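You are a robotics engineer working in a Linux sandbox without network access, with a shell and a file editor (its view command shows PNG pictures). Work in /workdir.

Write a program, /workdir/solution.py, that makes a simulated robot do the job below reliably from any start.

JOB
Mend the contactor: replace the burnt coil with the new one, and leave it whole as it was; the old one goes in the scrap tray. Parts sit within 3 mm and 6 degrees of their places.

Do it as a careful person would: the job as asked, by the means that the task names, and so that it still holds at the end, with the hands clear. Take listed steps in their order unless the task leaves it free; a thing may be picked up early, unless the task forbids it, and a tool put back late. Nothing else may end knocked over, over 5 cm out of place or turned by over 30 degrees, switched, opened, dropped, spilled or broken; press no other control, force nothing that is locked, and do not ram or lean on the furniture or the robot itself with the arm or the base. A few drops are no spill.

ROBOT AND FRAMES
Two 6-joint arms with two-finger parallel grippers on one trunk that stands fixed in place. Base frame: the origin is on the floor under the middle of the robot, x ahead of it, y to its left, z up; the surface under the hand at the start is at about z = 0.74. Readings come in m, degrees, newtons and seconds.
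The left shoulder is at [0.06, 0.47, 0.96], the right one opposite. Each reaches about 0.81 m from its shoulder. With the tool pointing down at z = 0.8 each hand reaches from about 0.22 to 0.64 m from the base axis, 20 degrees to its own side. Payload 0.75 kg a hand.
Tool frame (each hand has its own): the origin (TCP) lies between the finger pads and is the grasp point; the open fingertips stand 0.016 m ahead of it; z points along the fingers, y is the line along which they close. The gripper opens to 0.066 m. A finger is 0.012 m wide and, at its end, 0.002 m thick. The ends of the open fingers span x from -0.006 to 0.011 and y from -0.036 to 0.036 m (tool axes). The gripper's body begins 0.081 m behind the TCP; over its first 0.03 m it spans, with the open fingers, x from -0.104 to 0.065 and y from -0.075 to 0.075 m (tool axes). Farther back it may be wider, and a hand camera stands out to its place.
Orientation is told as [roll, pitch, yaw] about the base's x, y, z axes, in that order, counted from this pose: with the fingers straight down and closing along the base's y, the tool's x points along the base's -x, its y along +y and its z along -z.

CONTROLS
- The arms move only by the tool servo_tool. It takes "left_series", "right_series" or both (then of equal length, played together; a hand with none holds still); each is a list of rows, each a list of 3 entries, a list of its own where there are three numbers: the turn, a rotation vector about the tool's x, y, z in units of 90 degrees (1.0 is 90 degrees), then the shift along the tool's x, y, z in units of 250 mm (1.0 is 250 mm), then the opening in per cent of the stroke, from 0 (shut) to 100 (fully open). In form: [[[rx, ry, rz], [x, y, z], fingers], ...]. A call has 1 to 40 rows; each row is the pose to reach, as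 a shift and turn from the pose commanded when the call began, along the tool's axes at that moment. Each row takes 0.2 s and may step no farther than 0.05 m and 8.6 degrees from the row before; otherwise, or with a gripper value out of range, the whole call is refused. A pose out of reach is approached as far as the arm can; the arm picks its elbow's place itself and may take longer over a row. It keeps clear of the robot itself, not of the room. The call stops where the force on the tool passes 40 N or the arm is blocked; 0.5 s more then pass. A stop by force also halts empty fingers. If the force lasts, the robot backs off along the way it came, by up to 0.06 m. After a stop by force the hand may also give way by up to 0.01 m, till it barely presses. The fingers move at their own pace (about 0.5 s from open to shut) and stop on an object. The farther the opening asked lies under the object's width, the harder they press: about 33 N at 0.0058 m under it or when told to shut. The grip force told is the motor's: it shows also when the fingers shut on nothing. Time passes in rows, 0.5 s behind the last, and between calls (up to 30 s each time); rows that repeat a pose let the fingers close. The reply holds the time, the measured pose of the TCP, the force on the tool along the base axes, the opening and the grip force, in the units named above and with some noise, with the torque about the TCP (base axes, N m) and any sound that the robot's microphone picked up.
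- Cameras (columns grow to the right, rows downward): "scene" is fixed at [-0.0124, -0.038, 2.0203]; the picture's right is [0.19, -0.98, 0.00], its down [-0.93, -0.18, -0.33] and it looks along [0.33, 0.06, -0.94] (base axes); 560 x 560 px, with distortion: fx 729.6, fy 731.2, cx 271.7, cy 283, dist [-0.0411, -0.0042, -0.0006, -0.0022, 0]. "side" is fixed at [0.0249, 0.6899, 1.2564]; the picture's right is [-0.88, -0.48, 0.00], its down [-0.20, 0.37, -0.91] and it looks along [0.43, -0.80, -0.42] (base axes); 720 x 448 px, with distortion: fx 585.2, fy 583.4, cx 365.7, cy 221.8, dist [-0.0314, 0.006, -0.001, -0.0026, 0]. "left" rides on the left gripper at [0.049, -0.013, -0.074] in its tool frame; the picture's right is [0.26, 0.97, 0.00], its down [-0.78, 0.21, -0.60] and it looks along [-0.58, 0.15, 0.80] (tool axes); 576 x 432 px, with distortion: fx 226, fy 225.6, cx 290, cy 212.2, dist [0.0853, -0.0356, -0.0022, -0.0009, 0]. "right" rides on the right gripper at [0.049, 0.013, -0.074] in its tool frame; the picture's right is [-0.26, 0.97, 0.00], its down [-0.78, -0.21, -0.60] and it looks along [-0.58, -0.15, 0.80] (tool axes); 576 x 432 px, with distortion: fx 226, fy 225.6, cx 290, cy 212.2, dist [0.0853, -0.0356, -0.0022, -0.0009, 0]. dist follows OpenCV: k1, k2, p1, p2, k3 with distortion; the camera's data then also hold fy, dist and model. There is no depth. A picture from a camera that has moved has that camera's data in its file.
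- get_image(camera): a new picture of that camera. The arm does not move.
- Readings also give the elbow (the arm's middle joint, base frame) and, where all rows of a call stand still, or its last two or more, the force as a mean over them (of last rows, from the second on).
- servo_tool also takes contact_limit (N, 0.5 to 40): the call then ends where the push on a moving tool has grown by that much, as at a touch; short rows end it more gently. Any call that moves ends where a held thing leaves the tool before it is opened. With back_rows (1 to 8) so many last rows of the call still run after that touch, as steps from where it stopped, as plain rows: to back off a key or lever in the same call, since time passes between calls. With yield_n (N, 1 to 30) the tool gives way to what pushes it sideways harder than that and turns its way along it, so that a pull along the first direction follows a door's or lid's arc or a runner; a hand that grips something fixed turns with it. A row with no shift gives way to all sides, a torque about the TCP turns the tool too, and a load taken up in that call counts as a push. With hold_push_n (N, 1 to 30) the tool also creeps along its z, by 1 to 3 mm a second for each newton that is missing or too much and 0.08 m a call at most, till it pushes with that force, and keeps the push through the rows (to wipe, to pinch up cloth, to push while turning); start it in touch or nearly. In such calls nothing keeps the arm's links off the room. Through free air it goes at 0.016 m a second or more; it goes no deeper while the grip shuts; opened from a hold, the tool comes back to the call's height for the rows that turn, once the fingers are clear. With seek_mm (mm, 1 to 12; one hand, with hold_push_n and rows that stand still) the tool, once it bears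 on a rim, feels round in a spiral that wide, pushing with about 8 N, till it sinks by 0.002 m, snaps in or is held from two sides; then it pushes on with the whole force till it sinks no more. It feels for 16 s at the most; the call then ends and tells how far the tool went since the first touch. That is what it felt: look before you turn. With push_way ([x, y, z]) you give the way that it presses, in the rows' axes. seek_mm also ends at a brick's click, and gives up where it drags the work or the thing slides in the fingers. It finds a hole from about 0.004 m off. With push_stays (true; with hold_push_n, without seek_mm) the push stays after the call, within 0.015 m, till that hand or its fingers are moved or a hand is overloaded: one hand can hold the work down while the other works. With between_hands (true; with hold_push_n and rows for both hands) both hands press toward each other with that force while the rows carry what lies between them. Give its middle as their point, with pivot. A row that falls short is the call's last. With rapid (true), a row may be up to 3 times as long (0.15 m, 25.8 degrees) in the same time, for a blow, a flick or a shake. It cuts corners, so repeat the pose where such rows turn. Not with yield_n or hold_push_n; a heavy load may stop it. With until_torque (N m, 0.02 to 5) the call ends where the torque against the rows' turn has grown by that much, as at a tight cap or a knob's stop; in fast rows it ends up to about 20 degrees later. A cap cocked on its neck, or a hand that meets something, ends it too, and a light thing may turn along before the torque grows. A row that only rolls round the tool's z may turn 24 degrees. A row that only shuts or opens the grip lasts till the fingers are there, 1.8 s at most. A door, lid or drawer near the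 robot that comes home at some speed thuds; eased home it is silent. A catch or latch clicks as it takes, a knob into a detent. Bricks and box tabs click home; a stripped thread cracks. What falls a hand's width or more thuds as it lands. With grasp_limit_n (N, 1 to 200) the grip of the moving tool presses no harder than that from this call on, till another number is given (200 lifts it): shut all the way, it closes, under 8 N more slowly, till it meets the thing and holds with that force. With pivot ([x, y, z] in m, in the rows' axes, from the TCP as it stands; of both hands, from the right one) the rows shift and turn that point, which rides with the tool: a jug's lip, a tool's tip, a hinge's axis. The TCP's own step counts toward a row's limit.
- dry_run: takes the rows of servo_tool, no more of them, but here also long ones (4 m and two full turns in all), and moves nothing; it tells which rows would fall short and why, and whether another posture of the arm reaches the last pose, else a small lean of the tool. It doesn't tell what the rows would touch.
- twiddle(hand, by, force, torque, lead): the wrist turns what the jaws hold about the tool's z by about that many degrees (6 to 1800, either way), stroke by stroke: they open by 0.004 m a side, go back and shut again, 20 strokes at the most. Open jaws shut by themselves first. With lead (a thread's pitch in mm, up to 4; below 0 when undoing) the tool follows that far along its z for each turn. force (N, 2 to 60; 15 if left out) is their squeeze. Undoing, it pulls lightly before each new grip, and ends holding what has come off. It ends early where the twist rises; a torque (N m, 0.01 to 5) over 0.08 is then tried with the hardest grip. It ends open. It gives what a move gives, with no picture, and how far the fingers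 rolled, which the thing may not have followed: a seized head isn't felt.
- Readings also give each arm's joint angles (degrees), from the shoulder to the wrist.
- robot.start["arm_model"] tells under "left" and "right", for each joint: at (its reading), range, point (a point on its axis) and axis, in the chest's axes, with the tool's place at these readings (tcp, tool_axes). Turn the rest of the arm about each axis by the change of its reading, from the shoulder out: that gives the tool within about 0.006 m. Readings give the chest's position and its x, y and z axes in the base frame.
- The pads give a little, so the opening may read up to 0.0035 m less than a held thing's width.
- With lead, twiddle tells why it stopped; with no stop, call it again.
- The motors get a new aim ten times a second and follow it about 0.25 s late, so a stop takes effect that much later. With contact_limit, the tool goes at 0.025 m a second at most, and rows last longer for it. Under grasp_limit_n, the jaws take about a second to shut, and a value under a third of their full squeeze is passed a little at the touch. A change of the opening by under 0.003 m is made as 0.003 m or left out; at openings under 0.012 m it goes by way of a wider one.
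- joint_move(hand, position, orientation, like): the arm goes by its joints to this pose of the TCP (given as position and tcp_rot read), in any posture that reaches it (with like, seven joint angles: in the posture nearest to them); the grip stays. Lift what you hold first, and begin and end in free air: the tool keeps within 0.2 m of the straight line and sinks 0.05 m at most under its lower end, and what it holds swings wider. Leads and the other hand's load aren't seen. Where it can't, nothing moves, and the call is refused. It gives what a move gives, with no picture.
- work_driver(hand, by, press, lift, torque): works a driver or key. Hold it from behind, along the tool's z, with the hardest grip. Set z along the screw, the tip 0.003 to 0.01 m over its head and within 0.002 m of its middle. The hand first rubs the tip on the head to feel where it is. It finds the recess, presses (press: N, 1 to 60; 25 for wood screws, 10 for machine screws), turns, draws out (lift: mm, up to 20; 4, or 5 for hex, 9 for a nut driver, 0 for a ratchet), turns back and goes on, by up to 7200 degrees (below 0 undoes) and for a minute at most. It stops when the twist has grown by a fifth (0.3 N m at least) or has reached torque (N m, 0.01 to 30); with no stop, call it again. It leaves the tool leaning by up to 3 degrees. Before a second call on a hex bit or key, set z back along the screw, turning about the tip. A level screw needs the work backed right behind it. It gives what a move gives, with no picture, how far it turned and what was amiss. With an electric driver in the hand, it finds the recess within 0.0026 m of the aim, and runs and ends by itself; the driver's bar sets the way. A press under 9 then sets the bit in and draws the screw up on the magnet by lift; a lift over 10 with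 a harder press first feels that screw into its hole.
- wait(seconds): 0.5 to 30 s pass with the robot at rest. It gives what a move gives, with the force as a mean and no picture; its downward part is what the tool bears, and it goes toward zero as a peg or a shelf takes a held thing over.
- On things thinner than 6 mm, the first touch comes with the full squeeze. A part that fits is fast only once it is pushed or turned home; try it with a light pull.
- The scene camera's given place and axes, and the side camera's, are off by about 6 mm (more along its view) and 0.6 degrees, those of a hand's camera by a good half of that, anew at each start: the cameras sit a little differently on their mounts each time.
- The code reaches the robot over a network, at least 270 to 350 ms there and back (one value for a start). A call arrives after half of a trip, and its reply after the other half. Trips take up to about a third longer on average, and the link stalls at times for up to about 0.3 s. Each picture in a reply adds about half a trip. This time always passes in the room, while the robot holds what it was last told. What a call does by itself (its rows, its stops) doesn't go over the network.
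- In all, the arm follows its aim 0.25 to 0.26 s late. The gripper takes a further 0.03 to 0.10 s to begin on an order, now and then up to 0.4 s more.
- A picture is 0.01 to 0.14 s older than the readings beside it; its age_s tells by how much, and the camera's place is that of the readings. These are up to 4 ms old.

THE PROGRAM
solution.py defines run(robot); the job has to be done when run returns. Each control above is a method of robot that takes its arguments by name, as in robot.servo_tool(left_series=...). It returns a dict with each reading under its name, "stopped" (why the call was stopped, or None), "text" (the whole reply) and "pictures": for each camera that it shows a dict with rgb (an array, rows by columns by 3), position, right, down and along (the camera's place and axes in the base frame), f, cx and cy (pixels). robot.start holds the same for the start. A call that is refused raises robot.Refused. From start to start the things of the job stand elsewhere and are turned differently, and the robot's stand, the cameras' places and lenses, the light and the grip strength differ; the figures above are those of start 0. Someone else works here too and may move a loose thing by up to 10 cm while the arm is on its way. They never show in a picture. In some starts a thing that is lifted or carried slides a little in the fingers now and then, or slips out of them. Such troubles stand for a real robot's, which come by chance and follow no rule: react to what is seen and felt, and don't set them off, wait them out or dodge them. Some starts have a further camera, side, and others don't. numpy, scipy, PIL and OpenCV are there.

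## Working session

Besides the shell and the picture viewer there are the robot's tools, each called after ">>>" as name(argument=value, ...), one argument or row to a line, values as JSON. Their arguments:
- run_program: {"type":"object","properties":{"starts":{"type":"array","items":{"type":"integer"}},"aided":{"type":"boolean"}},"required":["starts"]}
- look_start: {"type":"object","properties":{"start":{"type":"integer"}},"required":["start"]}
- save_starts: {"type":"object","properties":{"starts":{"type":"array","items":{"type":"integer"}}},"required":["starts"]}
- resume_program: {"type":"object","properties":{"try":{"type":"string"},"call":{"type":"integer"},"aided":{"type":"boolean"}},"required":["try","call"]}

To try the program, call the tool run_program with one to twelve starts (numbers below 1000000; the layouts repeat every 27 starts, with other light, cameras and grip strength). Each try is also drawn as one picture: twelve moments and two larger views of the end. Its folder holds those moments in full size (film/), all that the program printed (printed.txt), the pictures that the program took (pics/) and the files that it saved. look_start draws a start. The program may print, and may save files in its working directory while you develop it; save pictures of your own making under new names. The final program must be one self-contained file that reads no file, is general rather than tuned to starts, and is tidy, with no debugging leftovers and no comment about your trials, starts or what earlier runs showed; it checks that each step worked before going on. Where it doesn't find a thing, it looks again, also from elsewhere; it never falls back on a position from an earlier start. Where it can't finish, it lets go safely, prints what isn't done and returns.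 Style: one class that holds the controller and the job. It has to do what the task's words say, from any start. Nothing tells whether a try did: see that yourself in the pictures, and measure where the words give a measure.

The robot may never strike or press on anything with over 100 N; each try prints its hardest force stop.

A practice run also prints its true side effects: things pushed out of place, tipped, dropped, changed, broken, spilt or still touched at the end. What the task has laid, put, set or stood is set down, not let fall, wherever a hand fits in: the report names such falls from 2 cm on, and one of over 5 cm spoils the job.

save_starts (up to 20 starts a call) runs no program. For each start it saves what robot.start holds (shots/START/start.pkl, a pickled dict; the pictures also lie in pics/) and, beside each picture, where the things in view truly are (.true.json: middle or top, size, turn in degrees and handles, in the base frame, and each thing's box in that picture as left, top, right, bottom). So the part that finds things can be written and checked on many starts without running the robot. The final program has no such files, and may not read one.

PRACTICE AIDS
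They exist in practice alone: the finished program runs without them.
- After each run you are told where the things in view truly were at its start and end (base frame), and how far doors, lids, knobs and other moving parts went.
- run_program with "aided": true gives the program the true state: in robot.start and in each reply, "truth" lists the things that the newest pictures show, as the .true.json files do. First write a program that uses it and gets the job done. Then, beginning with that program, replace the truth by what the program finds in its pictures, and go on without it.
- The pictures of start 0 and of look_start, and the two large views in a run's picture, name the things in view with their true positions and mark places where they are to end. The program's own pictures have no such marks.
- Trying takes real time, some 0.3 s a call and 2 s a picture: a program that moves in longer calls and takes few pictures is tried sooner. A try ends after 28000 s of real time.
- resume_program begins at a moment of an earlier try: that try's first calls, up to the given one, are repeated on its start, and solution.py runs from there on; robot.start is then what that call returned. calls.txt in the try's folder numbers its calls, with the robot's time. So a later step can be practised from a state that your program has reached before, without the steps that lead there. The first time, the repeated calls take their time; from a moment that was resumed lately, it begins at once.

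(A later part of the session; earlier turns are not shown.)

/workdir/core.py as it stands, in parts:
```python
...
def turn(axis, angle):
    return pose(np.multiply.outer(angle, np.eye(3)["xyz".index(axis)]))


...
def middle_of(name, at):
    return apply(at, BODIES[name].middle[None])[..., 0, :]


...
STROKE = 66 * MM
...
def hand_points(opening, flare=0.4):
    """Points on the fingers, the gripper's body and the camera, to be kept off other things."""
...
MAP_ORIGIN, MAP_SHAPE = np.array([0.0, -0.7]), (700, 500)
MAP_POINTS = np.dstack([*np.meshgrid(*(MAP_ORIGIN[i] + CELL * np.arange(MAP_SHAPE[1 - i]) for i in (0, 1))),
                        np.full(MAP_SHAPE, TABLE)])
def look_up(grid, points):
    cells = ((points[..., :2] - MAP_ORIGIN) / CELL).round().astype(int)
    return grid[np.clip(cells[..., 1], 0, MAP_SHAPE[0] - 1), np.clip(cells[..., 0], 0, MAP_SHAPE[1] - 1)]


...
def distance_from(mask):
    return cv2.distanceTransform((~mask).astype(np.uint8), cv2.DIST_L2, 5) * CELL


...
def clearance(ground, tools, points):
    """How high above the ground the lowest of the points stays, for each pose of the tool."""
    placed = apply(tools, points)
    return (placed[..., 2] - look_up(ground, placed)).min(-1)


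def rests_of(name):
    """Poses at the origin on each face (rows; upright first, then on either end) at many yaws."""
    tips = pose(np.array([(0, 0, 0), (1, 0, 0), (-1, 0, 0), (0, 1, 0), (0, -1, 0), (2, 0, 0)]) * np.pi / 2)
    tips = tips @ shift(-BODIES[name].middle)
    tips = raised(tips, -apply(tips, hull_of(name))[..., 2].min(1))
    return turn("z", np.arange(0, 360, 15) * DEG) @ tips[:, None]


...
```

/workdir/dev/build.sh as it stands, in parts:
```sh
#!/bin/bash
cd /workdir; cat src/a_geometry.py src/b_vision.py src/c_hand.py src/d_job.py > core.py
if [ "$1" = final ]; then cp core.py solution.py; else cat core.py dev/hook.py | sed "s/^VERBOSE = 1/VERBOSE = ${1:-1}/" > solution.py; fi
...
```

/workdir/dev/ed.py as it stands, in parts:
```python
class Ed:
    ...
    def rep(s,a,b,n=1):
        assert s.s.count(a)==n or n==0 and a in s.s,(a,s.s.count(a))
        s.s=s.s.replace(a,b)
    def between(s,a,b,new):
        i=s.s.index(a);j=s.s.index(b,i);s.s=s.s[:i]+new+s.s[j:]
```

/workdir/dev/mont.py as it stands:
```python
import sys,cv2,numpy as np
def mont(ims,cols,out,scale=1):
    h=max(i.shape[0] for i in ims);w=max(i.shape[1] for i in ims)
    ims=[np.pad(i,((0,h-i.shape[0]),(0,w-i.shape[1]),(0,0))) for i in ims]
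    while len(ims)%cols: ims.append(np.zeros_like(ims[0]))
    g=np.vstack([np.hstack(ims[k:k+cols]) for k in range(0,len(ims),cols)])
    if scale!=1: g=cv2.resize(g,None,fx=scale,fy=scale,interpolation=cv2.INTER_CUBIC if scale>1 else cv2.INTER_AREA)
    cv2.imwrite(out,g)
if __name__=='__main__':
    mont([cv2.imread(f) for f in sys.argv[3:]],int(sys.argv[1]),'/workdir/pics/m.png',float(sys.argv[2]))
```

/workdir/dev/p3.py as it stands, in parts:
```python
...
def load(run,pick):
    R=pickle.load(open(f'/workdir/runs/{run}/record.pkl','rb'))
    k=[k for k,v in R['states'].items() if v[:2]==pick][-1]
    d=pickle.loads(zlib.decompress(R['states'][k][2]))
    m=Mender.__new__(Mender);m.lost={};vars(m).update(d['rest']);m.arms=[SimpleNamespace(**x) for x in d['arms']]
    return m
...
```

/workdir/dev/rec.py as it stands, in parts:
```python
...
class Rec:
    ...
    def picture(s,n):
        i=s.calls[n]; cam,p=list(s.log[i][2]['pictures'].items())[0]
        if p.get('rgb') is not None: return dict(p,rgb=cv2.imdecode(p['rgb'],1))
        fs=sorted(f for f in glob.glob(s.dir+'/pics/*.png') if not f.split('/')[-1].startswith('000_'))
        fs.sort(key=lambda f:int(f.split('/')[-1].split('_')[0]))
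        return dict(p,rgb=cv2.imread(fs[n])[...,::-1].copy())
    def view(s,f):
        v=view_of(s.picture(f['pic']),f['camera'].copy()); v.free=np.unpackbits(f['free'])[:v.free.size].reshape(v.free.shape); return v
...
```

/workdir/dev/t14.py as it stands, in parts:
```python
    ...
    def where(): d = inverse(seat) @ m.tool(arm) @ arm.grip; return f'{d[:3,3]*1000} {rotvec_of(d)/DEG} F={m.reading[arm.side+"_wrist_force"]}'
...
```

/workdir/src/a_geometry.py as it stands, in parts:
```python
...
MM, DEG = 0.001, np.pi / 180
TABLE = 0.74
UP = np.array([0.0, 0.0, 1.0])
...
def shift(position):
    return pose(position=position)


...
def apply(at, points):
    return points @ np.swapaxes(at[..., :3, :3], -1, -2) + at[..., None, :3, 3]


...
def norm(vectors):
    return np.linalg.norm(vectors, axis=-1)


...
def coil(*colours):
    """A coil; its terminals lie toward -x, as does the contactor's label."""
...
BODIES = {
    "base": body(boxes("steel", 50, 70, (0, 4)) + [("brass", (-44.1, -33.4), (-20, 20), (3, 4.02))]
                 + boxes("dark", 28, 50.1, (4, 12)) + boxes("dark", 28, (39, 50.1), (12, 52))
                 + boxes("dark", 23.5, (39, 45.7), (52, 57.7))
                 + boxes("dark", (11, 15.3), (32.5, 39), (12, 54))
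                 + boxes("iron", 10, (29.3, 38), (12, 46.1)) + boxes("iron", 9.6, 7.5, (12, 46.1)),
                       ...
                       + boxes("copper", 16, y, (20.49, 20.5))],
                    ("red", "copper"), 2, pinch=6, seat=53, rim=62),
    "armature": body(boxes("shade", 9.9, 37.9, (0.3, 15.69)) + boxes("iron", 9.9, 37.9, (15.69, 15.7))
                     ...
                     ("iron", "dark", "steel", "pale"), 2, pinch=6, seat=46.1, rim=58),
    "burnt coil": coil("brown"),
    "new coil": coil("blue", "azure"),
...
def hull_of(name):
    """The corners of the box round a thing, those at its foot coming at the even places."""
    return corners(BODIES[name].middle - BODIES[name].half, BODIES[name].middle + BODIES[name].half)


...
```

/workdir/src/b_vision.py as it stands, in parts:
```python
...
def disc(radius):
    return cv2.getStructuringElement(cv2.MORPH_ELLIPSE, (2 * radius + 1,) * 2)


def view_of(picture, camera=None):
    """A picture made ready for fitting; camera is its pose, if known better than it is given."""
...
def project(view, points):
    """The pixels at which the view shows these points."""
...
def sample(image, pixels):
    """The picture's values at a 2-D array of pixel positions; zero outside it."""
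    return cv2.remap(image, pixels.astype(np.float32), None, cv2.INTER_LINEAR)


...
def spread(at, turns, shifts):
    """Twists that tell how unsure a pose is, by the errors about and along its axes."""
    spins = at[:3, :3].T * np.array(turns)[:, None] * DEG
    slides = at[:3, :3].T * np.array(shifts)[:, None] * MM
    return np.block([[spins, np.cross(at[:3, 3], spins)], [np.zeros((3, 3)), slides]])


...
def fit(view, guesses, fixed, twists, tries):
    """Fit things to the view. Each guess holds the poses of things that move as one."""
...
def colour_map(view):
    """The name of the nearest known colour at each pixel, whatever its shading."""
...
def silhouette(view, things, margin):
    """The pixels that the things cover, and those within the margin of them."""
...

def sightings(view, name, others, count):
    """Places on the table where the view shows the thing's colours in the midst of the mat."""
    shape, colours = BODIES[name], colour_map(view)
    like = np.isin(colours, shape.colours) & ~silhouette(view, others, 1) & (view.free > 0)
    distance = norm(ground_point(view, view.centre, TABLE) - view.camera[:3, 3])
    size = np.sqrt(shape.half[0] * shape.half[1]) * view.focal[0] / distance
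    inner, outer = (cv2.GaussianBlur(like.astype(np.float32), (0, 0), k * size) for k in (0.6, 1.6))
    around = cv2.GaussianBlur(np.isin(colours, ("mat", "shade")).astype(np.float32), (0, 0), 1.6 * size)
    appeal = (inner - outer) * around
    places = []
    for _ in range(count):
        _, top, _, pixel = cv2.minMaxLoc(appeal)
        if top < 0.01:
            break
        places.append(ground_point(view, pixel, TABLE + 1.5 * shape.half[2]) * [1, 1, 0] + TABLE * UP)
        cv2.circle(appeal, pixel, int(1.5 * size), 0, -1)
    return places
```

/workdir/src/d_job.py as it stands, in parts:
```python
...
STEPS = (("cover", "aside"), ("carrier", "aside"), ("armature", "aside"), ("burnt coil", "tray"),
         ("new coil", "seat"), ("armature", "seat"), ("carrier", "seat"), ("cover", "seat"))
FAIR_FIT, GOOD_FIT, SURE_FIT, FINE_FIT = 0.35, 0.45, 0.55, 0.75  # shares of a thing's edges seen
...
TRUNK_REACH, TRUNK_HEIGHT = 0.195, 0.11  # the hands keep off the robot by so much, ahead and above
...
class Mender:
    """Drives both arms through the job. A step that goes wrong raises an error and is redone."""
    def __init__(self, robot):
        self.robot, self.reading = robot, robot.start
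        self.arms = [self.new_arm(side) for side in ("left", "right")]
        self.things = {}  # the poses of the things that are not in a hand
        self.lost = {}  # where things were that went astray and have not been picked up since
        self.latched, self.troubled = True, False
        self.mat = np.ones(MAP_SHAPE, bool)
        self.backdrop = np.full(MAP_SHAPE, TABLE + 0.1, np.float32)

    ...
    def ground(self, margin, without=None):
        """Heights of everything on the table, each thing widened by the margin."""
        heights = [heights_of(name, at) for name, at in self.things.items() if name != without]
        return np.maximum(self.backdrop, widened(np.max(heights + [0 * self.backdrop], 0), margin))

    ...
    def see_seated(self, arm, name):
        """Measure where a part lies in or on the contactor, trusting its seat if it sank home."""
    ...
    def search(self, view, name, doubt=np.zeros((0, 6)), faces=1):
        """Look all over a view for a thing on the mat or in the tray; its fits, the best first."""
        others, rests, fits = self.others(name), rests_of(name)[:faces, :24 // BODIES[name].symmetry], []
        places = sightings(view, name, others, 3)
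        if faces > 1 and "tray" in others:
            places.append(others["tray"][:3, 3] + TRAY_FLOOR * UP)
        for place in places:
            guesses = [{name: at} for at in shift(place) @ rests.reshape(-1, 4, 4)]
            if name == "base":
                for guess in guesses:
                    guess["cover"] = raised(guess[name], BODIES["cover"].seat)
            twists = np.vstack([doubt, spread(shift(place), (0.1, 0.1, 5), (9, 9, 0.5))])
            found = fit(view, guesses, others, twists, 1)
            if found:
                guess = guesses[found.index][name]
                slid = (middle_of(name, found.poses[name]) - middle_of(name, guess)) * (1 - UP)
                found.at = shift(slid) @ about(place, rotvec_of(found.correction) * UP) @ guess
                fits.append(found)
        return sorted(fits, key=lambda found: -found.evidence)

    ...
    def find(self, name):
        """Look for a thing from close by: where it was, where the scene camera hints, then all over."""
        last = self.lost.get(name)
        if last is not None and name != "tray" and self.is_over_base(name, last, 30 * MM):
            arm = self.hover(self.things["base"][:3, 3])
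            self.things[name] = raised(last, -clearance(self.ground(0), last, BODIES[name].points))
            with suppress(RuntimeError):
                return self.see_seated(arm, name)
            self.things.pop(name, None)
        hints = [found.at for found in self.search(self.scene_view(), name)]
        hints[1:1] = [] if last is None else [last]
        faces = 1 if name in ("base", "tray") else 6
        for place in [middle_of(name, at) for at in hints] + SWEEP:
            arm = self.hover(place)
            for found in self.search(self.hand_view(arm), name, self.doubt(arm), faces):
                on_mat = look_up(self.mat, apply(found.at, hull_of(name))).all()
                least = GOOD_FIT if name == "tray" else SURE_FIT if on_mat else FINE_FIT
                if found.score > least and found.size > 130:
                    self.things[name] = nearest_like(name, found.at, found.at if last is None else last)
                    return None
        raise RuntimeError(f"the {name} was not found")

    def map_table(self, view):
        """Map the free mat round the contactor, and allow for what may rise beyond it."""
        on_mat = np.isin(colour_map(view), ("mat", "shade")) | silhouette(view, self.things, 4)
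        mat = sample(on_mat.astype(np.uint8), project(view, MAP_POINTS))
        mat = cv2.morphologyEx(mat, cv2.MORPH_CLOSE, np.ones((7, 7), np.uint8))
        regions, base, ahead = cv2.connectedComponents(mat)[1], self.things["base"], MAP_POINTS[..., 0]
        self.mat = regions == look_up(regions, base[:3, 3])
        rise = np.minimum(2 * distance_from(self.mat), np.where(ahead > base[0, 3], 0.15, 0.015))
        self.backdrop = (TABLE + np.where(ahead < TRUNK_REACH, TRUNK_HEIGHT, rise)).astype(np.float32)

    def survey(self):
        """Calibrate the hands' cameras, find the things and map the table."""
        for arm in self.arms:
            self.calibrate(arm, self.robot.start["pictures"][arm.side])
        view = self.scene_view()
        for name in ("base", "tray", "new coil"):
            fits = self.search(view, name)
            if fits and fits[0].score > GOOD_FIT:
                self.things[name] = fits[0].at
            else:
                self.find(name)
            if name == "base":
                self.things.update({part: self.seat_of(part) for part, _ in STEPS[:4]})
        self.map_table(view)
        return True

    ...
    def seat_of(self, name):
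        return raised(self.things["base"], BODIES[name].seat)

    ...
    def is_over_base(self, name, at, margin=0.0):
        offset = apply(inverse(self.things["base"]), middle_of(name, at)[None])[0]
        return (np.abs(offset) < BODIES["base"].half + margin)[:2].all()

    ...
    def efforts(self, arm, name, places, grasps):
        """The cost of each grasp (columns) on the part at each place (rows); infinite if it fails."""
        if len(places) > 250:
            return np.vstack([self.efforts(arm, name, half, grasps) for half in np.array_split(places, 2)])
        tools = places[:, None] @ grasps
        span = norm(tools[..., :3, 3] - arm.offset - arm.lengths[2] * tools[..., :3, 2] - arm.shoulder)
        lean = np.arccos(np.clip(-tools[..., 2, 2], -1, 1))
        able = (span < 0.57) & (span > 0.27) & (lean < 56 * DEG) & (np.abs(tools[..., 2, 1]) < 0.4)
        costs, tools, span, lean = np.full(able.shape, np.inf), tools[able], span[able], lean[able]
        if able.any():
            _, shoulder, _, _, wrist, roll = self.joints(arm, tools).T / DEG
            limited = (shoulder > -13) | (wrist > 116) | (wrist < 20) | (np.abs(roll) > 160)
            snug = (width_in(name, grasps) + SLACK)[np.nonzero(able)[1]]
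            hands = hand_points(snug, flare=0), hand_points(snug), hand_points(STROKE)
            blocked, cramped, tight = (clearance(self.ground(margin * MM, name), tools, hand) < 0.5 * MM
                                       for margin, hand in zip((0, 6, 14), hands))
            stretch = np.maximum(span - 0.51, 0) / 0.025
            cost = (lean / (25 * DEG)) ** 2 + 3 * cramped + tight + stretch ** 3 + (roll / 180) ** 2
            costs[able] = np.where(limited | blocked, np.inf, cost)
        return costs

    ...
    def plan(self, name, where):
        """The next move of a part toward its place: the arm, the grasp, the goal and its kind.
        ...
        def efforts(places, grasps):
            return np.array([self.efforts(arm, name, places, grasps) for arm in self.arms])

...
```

>>> save_starts(
  starts=[500040,500041,500042,500043,500044,500045,500046,500047,500048,500049,500050,500051,500052,500053,500054,500055,500056,500057,500058,500059],
)

```text
shots/500040: start.pkl, pics/000_scene.true.json, pics/000_right.true.json, pics/000_left.true.json, pics/000_side.true.json
shots/500041: start.pkl, pics/000_scene.true.json, pics/000_right.true.json, pics/000_left.true.json, pics/000_side.true.json
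shots/500042: start.pkl, pics/000_scene.true.json, pics/000_right.true.json, pics/000_left.true.json, pics/000_side.true.json
shots/500043: start.pkl, pics/000_scene.true.json, pics/000_right.true.json, pics/000_left.true.json, pics/000_side.true.json
shots/500044: start.pkl, pics/000_scene.true.json, pics/000_right.true.json, pics/000_left.true.json, pics/000_side.true.json
shots/500045: start.pkl, pics/000_scene.true.json, pics/000_right.true.json, pics/000_left.true.json, pics/000_side.true.json
shots/500046: start.pkl, pics/000_scene.true.json, pics/000_right.true.json, pics/000_left.true.json, pics/000_side.true.json
shots/500047: start.pkl, pics/000_scene.true.json, pics/000_right.true.json, pics/000_left.true.json, pics/000_side.true.json
shots/500048: start.pkl, pics/000_scene.true.json, pics/000_right.true.json, pics/000_left.true.json, pics/000_side.true.json
shots/500049: start.pkl, pics/000_scene.true.json, pics/000_right.true.json, pics/000_left.true.json, pics/000_side.true.json
shots/500050: start.pkl, pics/000_scene.true.json, pics/000_right.true.json, pics/000_left.true.json, pics/000_side.true.json
shots/500051: start.pkl, pics/000_scene.true.json, pics/000_right.true.json, pics/000_left.true.json, pics/000_side.true.json
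shots/500052: start.pkl, pics/000_scene.true.json, pics/000_right.true.json, pics/000_left.true.json, pics/000_side.true.json
shots/500053: start.pkl, pics/000_scene.true.json, pics/000_right.true.json, pics/000_left.true.json, pics/000_side.true.json
shots/500054: start.pkl, pics/000_scene.true.json, pics/000_right.true.json, pics/000_left.true.json, pics/000_side.true.json
shots/500055: start.pkl, pics/000_scene.true.json, pics/000_right.true.json, pics/000_left.true.json, pics/000_side.true.json
shots/500056: start.pkl, pics/000_scene.true.json, pics/000_right.true.json, pics/000_left.true.json, pics/000_side.true.json
shots/500057: start.pkl, pics/000_scene.true.json, pics/000_right.true.json, pics/000_left.true.json, pics/000_side.true.json
shots/500058: start.pkl, pics/000_scene.true.json, pics/000_right.true.json, pics/000_left.true.json, pics/000_side.true.json
shots/500059: start.pkl, pics/000_scene.true.json, pics/000_right.true.json, pics/000_left.true.json, pics/000_side.true.json
```

>>> save_starts(
  starts=[540000,540027,540054,540081,540108,540135,540162,540189,540001,540028,540055,540082,540004,540031,540008,540035,540017,540044,540019,540046],
)

```text
shots/540000: start.pkl, pics/000_scene.true.json, pics/000_right.true.json, pics/000_left.true.json, pics/000_side.true.json
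shots/540027: start.pkl, pics/000_scene.true.json, pics/000_right.true.json, pics/000_left.true.json, pics/000_side.true.json
shots/540054: start.pkl, pics/000_scene.true.json, pics/000_right.true.json, pics/000_left.true.json, pics/000_side.true.json
shots/540081: start.pkl, pics/000_scene.true.json, pics/000_right.true.json, pics/000_left.true.json, pics/000_side.true.json
shots/540108: start.pkl, pics/000_scene.true.json, pics/000_right.true.json, pics/000_left.true.json, pics/000_side.true.json
shots/540135: start.pkl, pics/000_scene.true.json, pics/000_right.true.json, pics/000_left.true.json, pics/000_side.true.json
shots/540162: start.pkl, pics/000_scene.true.json, pics/000_right.true.json, pics/000_left.true.json, pics/000_side.true.json
shots/540189: start.pkl, pics/000_scene.true.json, pics/000_right.true.json, pics/000_left.true.json, pics/000_side.true.json
shots/540001: start.pkl, pics/000_scene.true.json, pics/000_right.true.json, pics/000_left.true.json, pics/000_side.true.json
shots/540028: start.pkl, pics/000_scene.true.json, pics/000_right.true.json, pics/000_left.true.json, pics/000_side.true.json
shots/540055: start.pkl, pics/000_scene.true.json, pics/000_right.true.json, pics/000_left.true.json, pics/000_side.true.json
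shots/540082: start.pkl, pics/000_scene.true.json, pics/000_right.true.json, pics/000_left.true.json, pics/000_side.true.json
shots/540004: start.pkl, pics/000_scene.true.json, pics/000_right.true.json, pics/000_left.true.json, pics/000_side.true.json
shots/540031: start.pkl, pics/000_scene.true.json, pics/000_right.true.json, pics/000_left.true.json, pics/000_side.true.json
shots/540008: start.pkl, pics/000_scene.true.json, pics/000_right.true.json, pics/000_left.true.json, pics/000_side.true.json
shots/540035: start.pkl, pics/000_scene.true.json, pics/000_right.true.json, pics/000_left.true.json, pics/000_side.true.json
shots/540017: start.pkl, pics/000_scene.true.json, pics/000_right.true.json, pics/000_left.true.json, pics/000_side.true.json
shots/540044: start.pkl, pics/000_scene.true.json, pics/000_right.true.json, pics/000_left.true.json, pics/000_side.true.json
shots/540019: start.pkl, pics/000_scene.true.json, pics/000_right.true.json, pics/000_left.true.json, pics/000_side.true.json
shots/540046: start.pkl, pics/000_scene.true.json, pics/000_right.true.json, pics/000_left.true.json, pics/000_side.true.json
```

```bash
cd /workdir && python3 - <<'EOF'
import json,glob,numpy as np
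np.set_printoptions(suppress=True,precision=2)
n=0
for f in sorted(glob.glob('shots/5?????/pics/000_scene.json')):
    s=int(f.split('/')[1]); d=json.load(open(f)); n+=1
    if d['along'][2]>-.9 or d['position'][2]>1.85: print(s,s%27,np.array(d['position']),np.array(d['along']),round(d['f']))
print(n)
EOF
```

```text
500001 15 [ 0.08 -0.13  2.05] [ 0.26  0.11 -0.96] 730
500003 17 [-0.02  0.02  1.99] [ 0.29  0.09 -0.95] 730
500005 19 [-0.02  0.07  2.  ] [ 0.32 -0.02 -0.95] 730
500014 1 [0.03 0.23 2.  ] [ 0.38 -0.19 -0.9 ] 730
500015 2 [0.45 0.09 2.02] [-0.08 -0.08 -0.99] 730
500020 7 [0.01 0.16 1.99] [ 0.33 -0.02 -0.94] 730
500030 17 [0.04 0.06 1.99] [ 0.24  0.05 -0.97] 730
500034 21 [-0.03 -0.06  2.01] [ 0.32  0.03 -0.95] 730
500037 24 [ 0.13 -0.28  2.  ] [ 0.27  0.3  -0.92] 730
500043 3 [-0.12  0.07  1.93] [ 0.38 -0.19 -0.91] 730
500045 5 [ 0.09 -0.12  2.01] [ 0.26  0.09 -0.96] 730
500053 13 [0.04 0.14 2.  ] [ 0.34 -0.   -0.94] 730
540008 8 [-0.1   0.11  2.02] [ 0.38 -0.08 -0.92] 730
540135 0 [-0.08  0.21  1.98] [ 0.37 -0.12 -0.92] 730
80
```

```bash
cd /workdir && cp -r src src_v023 && python3 - <<'EOF'
exec(open('/workdir/dev/ed.py').read())
with Ed('src/a_geometry.py') as e:
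    e.rep('''("red", "copper"), 2, pinch=6''','''("red", "copper", "pink", "brown"), 2, pinch=6''')
    e.rep('''coil("brown"),''','''coil("brown", "dark"),''')
with Ed('src/b_vision.py') as e:
    e.rep('''def sightings(view, name, others, count):
    """Places on the table where the view shows the thing's colours in the midst of the mat."""
    shape, colours = BODIES[name], colour_map(view)
''','''def wears_its_colours(view, colours, name, things):
    """Whether the view shows enough of a thing's colours where it was fitted; the coils differ by no more."""
    shown = colours[silhouette(view, things, 0) & (view.free > 0)]
    return np.isin(shown, BODIES[name].colours).sum() > 0.25 * len(shown)


def sightings(view, colours, name, others, count):
    """Places on the table where the view shows the thing's colours in the midst of bare table."""
    shape = BODIES[name]
''')
    e.rep('''    around = cv2.GaussianBlur(np.isin(colours, ("mat", "shade")).astype(np.float32), (0, 0), 1.6 * size)
''','''    bare = np.isin(colours, ("mat", "shade")) + 0.3 * (colours == "beige")
    around = cv2.GaussianBlur(bare.astype(np.float32), (0, 0), 1.6 * size)
''')
with Ed('src/d_job.py') as e:
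    e.rep('''        self.mat = np.ones(MAP_SHAPE, bool)
''','''        self.mat = self.bare = np.ones(MAP_SHAPE, bool)
''')
    e.rep('''        places = sightings(view, name, others, 3)
''','''        colours = colour_map(view)
        places = sightings(view, colours, name, others, 3)
''')
    e.rep('''            twists = np.vstack([doubt, spread(shift(place), (0.1, 0.1, 5), (9, 9, 0.5))])
            found = fit(view, guesses, others, twists, 1)
            if found:
''','''            ray = place - view.camera[:3, 3]
            parallax = np.append(np.zeros(3), 0.5 * BODIES[name].half[2] * (ray / ray[2] - UP))
            twists = np.vstack([doubt, parallax, spread(shift(place), (0.1, 0.1, 5), (9, 9, 0.5))])
            found = fit(view, guesses, others, twists, 1)
            if found and wears_its_colours(view, colours, name, found.poses):
''')
    e.rep('''            with suppress(RuntimeError):
                return self.see_seated(arm, name)
''','''            with suppress(RuntimeError):
                self.see_seated(arm, name)
                if self.is_over_base(name, self.things[name]):
                    return
''')
    e.rep('''                on_mat = look_up(self.mat, apply(found.at, hull_of(name))).all()
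                least = GOOD_FIT if name == "tray" else SURE_FIT if on_mat else FINE_FIT
''','''                in_the_open = look_up(self.bare, apply(found.at, hull_of(name))).all()
                least = GOOD_FIT if name == "tray" else SURE_FIT if in_the_open else FINE_FIT
''')
    e.rep('''                    return None
''','''                    return
''')
    e.between('''    def map_table(self, view):''','''    def survey(self):''','''    def map_table(self, view):
        """Map the mat round the contactor and the bare table beside it, and allow for what may rise beyond."""
        colours, pixels = colour_map(view), project(view, MAP_POINTS)
        on_mat = np.isin(colours, ("mat", "shade")) | silhouette(view, self.things, 4)
        mat = cv2.morphologyEx(sample(on_mat.astype(np.uint8), pixels), cv2.MORPH_CLOSE, np.ones((7, 7), np.uint8))
        regions, base, ahead = cv2.connectedComponents(mat)[1], self.things["base"], MAP_POINTS[..., 0]
        self.mat = regions == look_up(regions, base[:3, 3])
        beside = cv2.morphologyEx(sample((colours == "beige").astype(np.uint8), pixels), cv2.MORPH_OPEN, disc(8))
        self.bare = cv2.morphologyEx(beside | self.mat, cv2.MORPH_CLOSE, disc(8)) > 0
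        rise = np.minimum(2 * distance_from(self.bare), np.where(ahead > base[0, 3], 0.15, 0.015))
        self.backdrop = (TABLE + np.where(ahead < TRUNK_REACH, TRUNK_HEIGHT, rise)).astype(np.float32)

''')
    e.rep('''            hands = hand_points(snug, flare=0), hand_points(snug), hand_points(STROKE)
            blocked, cramped, tight = (clearance(self.ground(margin * MM, name), tools, hand) < 0.5 * MM
                                       for margin, hand in zip((0, 6, 14), hands))
            stretch = np.maximum(span - 0.51, 0) / 0.025
            cost = (lean / (25 * DEG)) ** 2 + 3 * cramped + tight + stretch ** 3 + (roll / 180) ** 2
''','''            blocked, grazing, cramped, tight = (
                clearance(self.ground(margin * MM, name), tools, hand_points(opening, flare)) < 0.5 * MM
                for margin, opening, flare in ((0, snug, 0), (0, snug, 0.4), (6, snug, 0.4), (14, STROKE, 0.4)))
            stretch = np.maximum(span - 0.51, 0) / 0.025
            cost = (lean / (25 * DEG)) ** 2 + stretch ** 3 + (roll / 180) ** 2 + 30 * grazing + 3 * cramped + tight
''')
EOF
dev/build.sh 1; cat dev/ed.py
cat > dev/c4.py <<'EOF'
# scene search on saved starts against the truth
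exec(open('/workdir/dev/rec.py').read())
class R: pass
for d in sys.argv[1:]:
    st=pickle.load(open(d+'/start.pkl','rb'));th={}
    for f in glob.glob(d+'/pics/*.true.json'):
        for t in json.load(open(f))['things']:
            if 'centre' in t: th[t['name']]=t
    r=R();r.start=st;m=Mender(r);v=view_of(st['pictures']['scene']);out=d[6:];bad=False
    for name,tn in (('base','arc cover'),('tray','scrap tray'),('new coil','new coil')):
        fits=m.search(v,name)
        if not fits: out+=f' | {name} NONE';bad=True;continue
        e=norm(fits[0].at[:2,3]-th[tn]['centre'][:2])*1000 if tn in th else -1
        out+=f' | {name} {fits[0].score:.2f} e={e:.0f}'; bad|=fits[0].score<.55 or e>28
        if fits[0].score>GOOD_FIT:
            m.things[name]=fits[0].at
            if name=='base': m.things.update({p:m.seat_of(p) for p,_ in STEPS[:4]})
    print(out,'BAD' if bad else '',flush=True)
EOF
(python3 dev/c4.py shots/5000[0-3]? > pics/c4a.txt &  python3 dev/c4.py shots/5000[45]? shots/54* > pics/c4b.txt; wait); cat pics/c4a.txt pics/c4b.txt | wc -l; grep -h BAD pics/c4?.txt
```

```text
1388 core.py
class Ed:
    def __init__(s,p): s.p='/workdir/'+p; s.s=open(s.p).read()
    def __enter__(s): return s
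    def __exit__(s,t,*a):
        if t is None: open(s.p,'w').write(s.s)
    def rep(s,a,b,n=1):
        assert s.s.count(a)==n or n==0 and a in s.s,(a,s.s.count(a))
        s.s=s.s.replace(a,b)
    def between(s,a,b,new):
        i=s.s.index(a);j=s.s.index(b,i);s.s=s.s[:i]+new+s.s[j:]
80
500000 | base 0.75 e=8 | tray 0.50 e=10 | new coil 0.83 e=8 BAD
500002 | base 0.69 e=11 | tray 0.51 e=7 | new coil 0.72 e=13 BAD
500004 | base 0.71 e=9 | tray 0.55 e=8 | new coil 0.78 e=9 BAD
500007 | base 0.76 e=8 | tray NONE | new coil 0.89 e=7 BAD
500009 | base 0.31 e=447 | tray 0.58 e=8 | new coil 0.87 e=4 BAD
500012 | base 0.60 e=9 | tray 0.43 e=11 | new coil 0.83 e=9 BAD
500013 | base 0.59 e=8 | tray 0.66 e=9 | new coil 0.52 e=7 BAD
500019 | base 0.85 e=2 | tray 0.48 e=12 | new coil 0.88 e=2 BAD
500020 | base 0.76 e=15 | tray 0.42 e=12 | new coil 0.83 e=14 BAD
500021 | base 0.73 e=7 | tray 0.51 e=4 | new coil 0.82 e=4 BAD
500022 | base 0.70 e=19 | tray 0.53 e=14 | new coil 0.72 e=14 BAD
500023 | base 0.55 e=20 | tray 0.63 e=19 | new coil 0.81 e=21 BAD
500024 | base 0.52 e=8 | tray 0.70 e=10 | new coil 0.52 e=9 BAD
500025 | base 0.94 e=12 | tray 0.88 e=14 | new coil 0.48 e=11 BAD
500028 | base 0.70 e=12 | tray 0.77 e=12 | new coil 0.53 e=11 BAD
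500031 | base 0.72 e=3 | tray 0.51 e=2 | new coil 0.83 e=3 BAD
500033 | base 0.67 e=13 | tray 0.44 e=25 | new coil 0.90 e=12 BAD
500034 | base 0.64 e=10 | tray 0.36 e=22 | new coil 0.69 e=12 BAD
500036 | base 0.65 e=10 | tray NONE | new coil 0.90 e=10 BAD
500037 | base 0.56 e=11 | tray 0.32 e=10 | new coil NONE BAD
500038 | base 0.65 e=6 | tray 0.50 e=2 | new coil 0.89 e=6 BAD
500039 | base 0.73 e=3 | tray NONE | new coil 0.85 e=3 BAD
500044 | base 0.68 e=16 | tray 0.43 e=41 | new coil 0.95 e=15 BAD
500046 | base 0.92 e=6 | tray 0.44 e=7 | new coil 0.80 e=6 BAD
500047 | base 0.99 e=6 | tray 0.26 e=22 | new coil 0.87 e=7 BAD
500048 | base 0.76 e=14 | tray 0.46 e=31 | new coil 0.81 e=13 BAD
500049 | base 0.73 e=7 | tray 0.54 e=5 | new coil 0.93 e=5 BAD
500057 | base 0.66 e=4 | tray 0.48 e=13 | new coil 0.78 e=5 BAD
540001 | base 0.66 e=9 | tray 0.58 e=14 | new coil 0.41 e=28 BAD
540008 | base 0.67 e=13 | tray 0.50 e=14 | new coil 0.79 e=11 BAD
540035 | base 0.54 e=7 | tray NONE | new coil 0.77 e=7 BAD
540055 | base 0.45 e=34 | tray 0.65 e=10 | new coil 0.57 e=9 BAD
```

```bash
cd /workdir && cat > dev/c5.py <<'EOF'
# survey search on recorded scene pictures, new against the logged result
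exec(open('/workdir/dev/rec.py').read())
import re,os
class Rb: pass
for d in sys.argv[1:]:
    R=Rec(os.path.basename(d)); r=Rb();r.start=R.start;m=Mender(r);v=view_of(R.picture(0));out=d[5:];bad=False
    log=open(d+'/log.txt').read()
    for name in ('base','tray','new coil'):
        o=re.search(rf'SEARCH {name} ([\d.]+)/\d+ \[\s*(\S+)\s+(\S+?)\s*\]',log); so,xo,yo=map(float,o.groups())
        fits=m.search(v,name)
        if not fits: out+=f' | {name} NONE';bad=True;continue
        e=norm(middle_of(name,fits[0].at)[:2]*1000-[xo,yo])
        out+=f' | {name} {so:.2f}>{fits[0].score:.2f} e={e:.0f}'; bad|=fits[0].score<so-.05 or e>4 or fits[0].score<.6
        if fits[0].score>GOOD_FIT:
            m.things[name]=fits[0].at
            if name=='base': m.things.update({p:m.seat_of(p) for p,_ in STEPS[:4]})
    print(out,'BAD' if bad else '',flush=True)
    if 'base' in m.things:
        m.map_table(v); im=np.clip((m.ground(0)-TABLE)*1700,0,255).astype(np.uint8);im=cv2.merge([im,np.maximum(im,m.mat*np.uint8(90)),np.maximum(im,m.bare*np.uint8(60))])
        cv2.imwrite(f'pics/map_{d[-2:]}.png',im[90:560,80:400].transpose(1,0,2)[::-1,::-1])
EOF
(python3 dev/c5.py runs/020_* runs/022_* > pics/c5a.txt &  python3 dev/c5.py runs/023_* runs/018_* > pics/c5b.txt; wait); cat pics/c5?.txt | wc -l; grep -h BAD pics/c5?.txt; python3 dev/mont.py 5 0.7 pics/map_{49,5?,6?,7?}.png
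```

```text
48
020_start42 | base 0.69>0.69 e=0 | tray 0.52>0.52 e=0 | new coil 0.85>0.85 e=0 BAD
020_start46 | base 0.84>0.84 e=0 | tray 0.66>0.57 e=1 | new coil 0.87>0.87 e=0 BAD
022_start51 | base 0.68>0.68 e=0 | tray 0.57>0.56 e=0 | new coil 0.81>0.81 e=0 BAD
022_start54 | base 0.32>0.64 e=31 | tray 0.78>0.77 e=0 | new coil 0.82>0.82 e=0 BAD
023_start65 | base 0.59>0.59 e=0 | tray 0.82>0.82 e=0 | new coil 0.82>0.82 e=0 BAD
023_start66 | base 0.68>0.68 e=0 | tray 0.54>0.54 e=0 | new coil 0.89>0.90 e=0 BAD
023_start68 | base 0.60>0.58 e=0 | tray 0.72>0.72 e=0 | new coil 0.89>0.89 e=0 BAD
018_start31 | base 0.92>0.92 e=0 | tray 0.54>0.55 e=0 | new coil 0.89>0.89 e=0 BAD
018_start33 | base 0.75>0.75 e=0 | tray 0.58>0.58 e=0 | new coil 0.84>0.84 e=0 BAD
018_start38 | base 0.55>0.56 e=0 | tray 0.73>0.73 e=0 | new coil 0.87>0.86 e=0 BAD
```

View /workdir/pics/m.png

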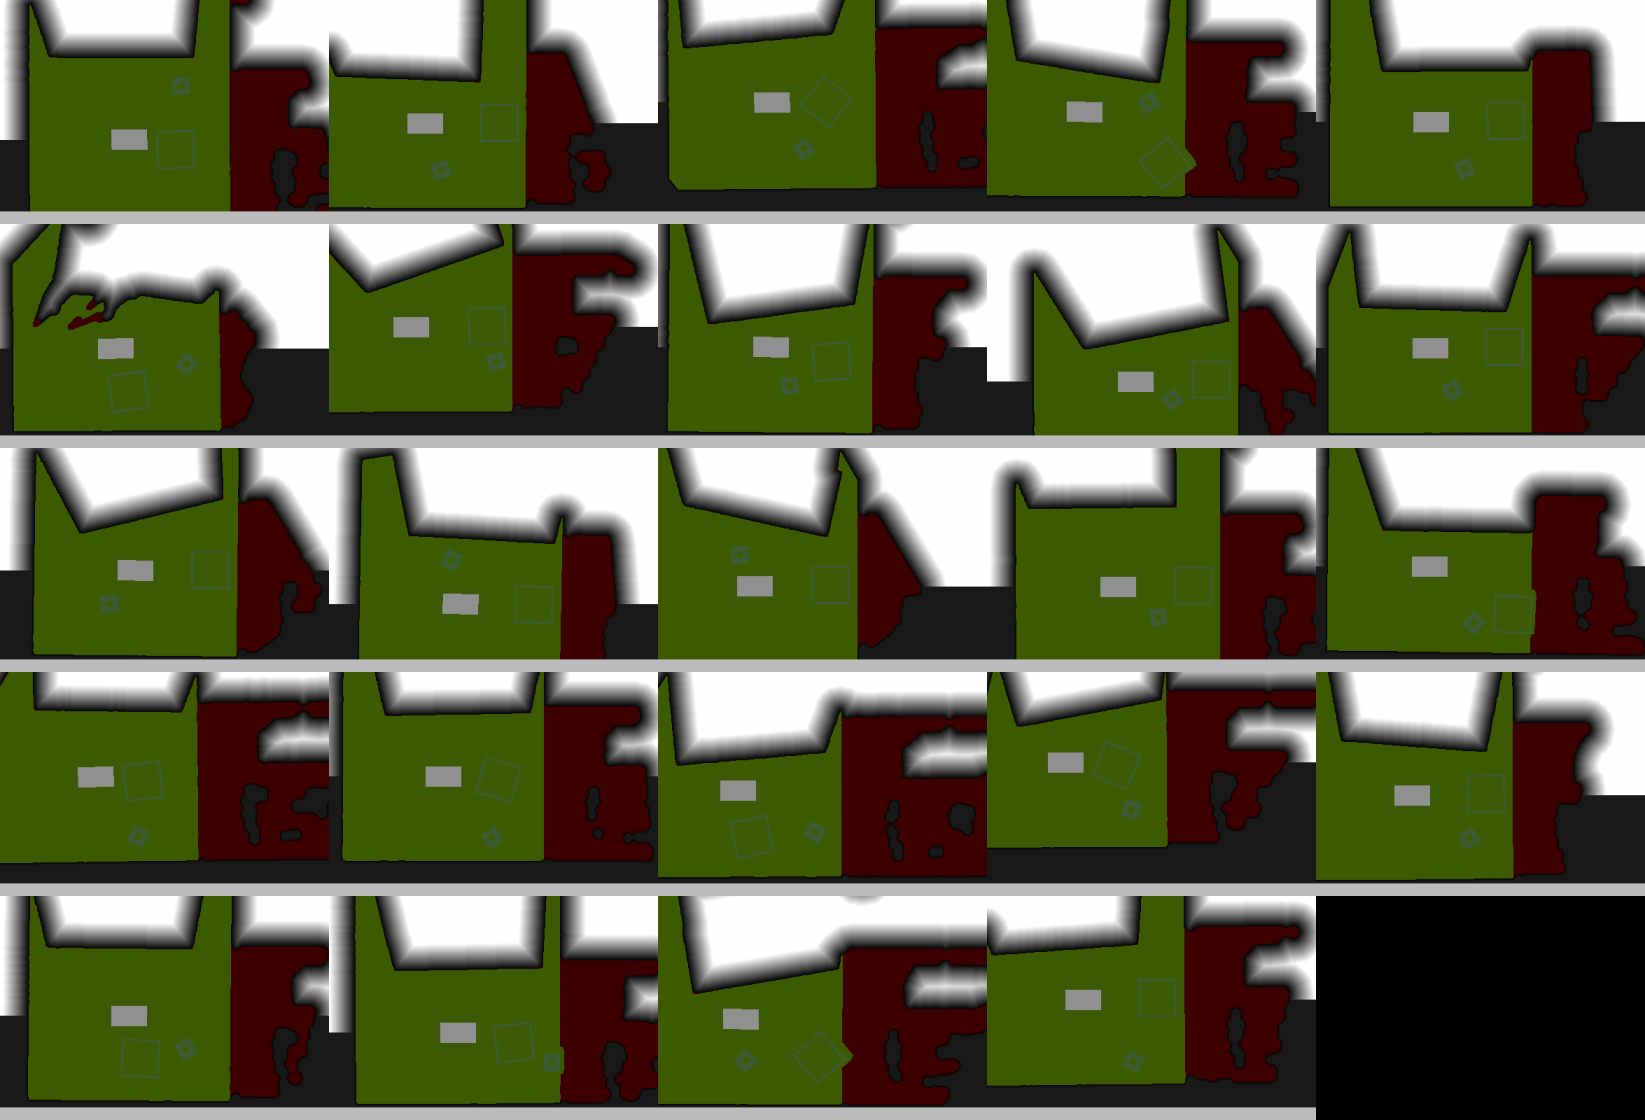

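```bash
cd /workdir && cat > dev/p6.py <<'EOF'
# Monte Carlo: can a fallen part be brought to its seat?
exec(open('/workdir/dev/rec.py').read())
import zlib,os
def load(R,name):
    ks=[k for k,v in R.states.items() if v[:2]==('advance',name)]
    for k in ks:
        d=pickle.loads(zlib.decompress(R.states[k][2]))
        if d['args'][1]=='seat': break
    m=Mender.__new__(Mender);vars(m).update(d['rest']);m.arms=[SimpleNamespace(**x) for x in d['arms']]
    d0=pickle.loads(zlib.decompress(R.states[min(R.states)][2])); th=m.things; m.things=d0['rest']['things']
    m.map_table(view_of(R.picture(0))); m.things=th
    return m
FACES={'armature':(0,3,4,5),'carrier':(0,5,0,5,3,4),'new coil':(0,1,2,3,4,5),'cover':(0,5,0,5,3)}
def trial(m,name,at):
    m.things[name]=at; out=[]
    for k in range(6):
        try: arm,g,goal,where=m.plan(name,'seat')
        except RuntimeError: return False,out
        c=m.efforts(arm,name,m.things[name][None],g[None])[0,0]
        out.append(f'{arm.side[0]}{c:.0f}'); m.things[name]=goal
        if where=='seat': return True,out
    return False,out
if __name__=='__main__':
  for d in sys.argv[1:]:
    R=Rec(os.path.basename(d)); rng=np.random.default_rng(int(d.split('start')[1]))
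    for name,n in (('armature',5),('carrier',2),('new coil',2),('cover',1)):
        m=load(R,name); m.things.pop(name,None); g=m.ground(0); b=m.things['base'][:3,3]
        for _ in range(n):
            while True:
                face=rng.choice(FACES[name]); p=b+np.append(rng.normal(size=2)*[.08,.11]+[0,.04],0)
                at=shift(p)@turn('z',rng.uniform(0,7))@rests_of(name)[face,0]; pts=apply(at,BODIES[name].points)
                if (look_up(g,pts)<TABLE+.5*MM).all(): break
            t0=time.time(); ok,out=trial(m,name,at); m.lost.clear()
            print(d[5:],name,face,(p[:2]*1000).round(),((p-b)[:2]*1000).round(),f'{min(norm(p[:2]-a.shoulder[:2]) for a in m.arms):.2f}','ok' if ok else 'FAIL',*out,f't={time.time()-t0:.0f}',at[:3].ravel().round(4).tolist() if not ok else '',flush=True)
EOF
(OMP_NUM_THREADS=1 python3 dev/p6.py runs/022_* > pics/p6a.txt &  OMP_NUM_THREADS=1 python3 dev/p6.py runs/023_* > pics/p6b.txt; wait); cat pics/p6?.txt | wc -l; grep -h FAIL pics/p6?.txt | cut -c1-100
```

```text
240
022_start51 carrier 5 [629.   3.] [123. -90.] 0.74 FAIL t=2 [-0.9977, 0.0684, 0.0, 0.629, 0.0684, 0.
022_start52 armature 4 [543.  66.] [ 64. -73.] 0.63 FAIL t=2 [-0.0, -0.4991, 0.8665, 0.5359, 0.0, -0
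022_start53 carrier 4 [345. 132.] [-106.   42.] 0.44 FAIL t=3 [-0.0, 0.1818, 0.9833, 0.3351, -0.0, -
022_start57 carrier 5 [ 456. -123.] [ 108. -116.] 0.53 FAIL t=2 [0.6169, 0.7871, 0.0, 0.4564, 0.7871
022_start57 carrier 5 [ 444. -100.] [ 96. -93.] 0.53 FAIL t=2 [0.0759, 0.9971, 0.0, 0.4443, 0.9971, 
022_start59 armature 0 [555.  15.] [105. -17.] 0.67 FAIL t=2 [0.7188, -0.6952, 0.0, 0.5548, 0.6952, 
023_start65 armature 4 [619.  19.] [119. -74.] 0.72 FAIL t=3 [-0.0, -0.9296, 0.3686, 0.6164, 0.0, -0
023_start72 carrier 0 [576.  21.] [  74. -123.] 0.68 FAIL t=2 [-0.3238, -0.9461, 0.0, 0.5761, 0.9461
```

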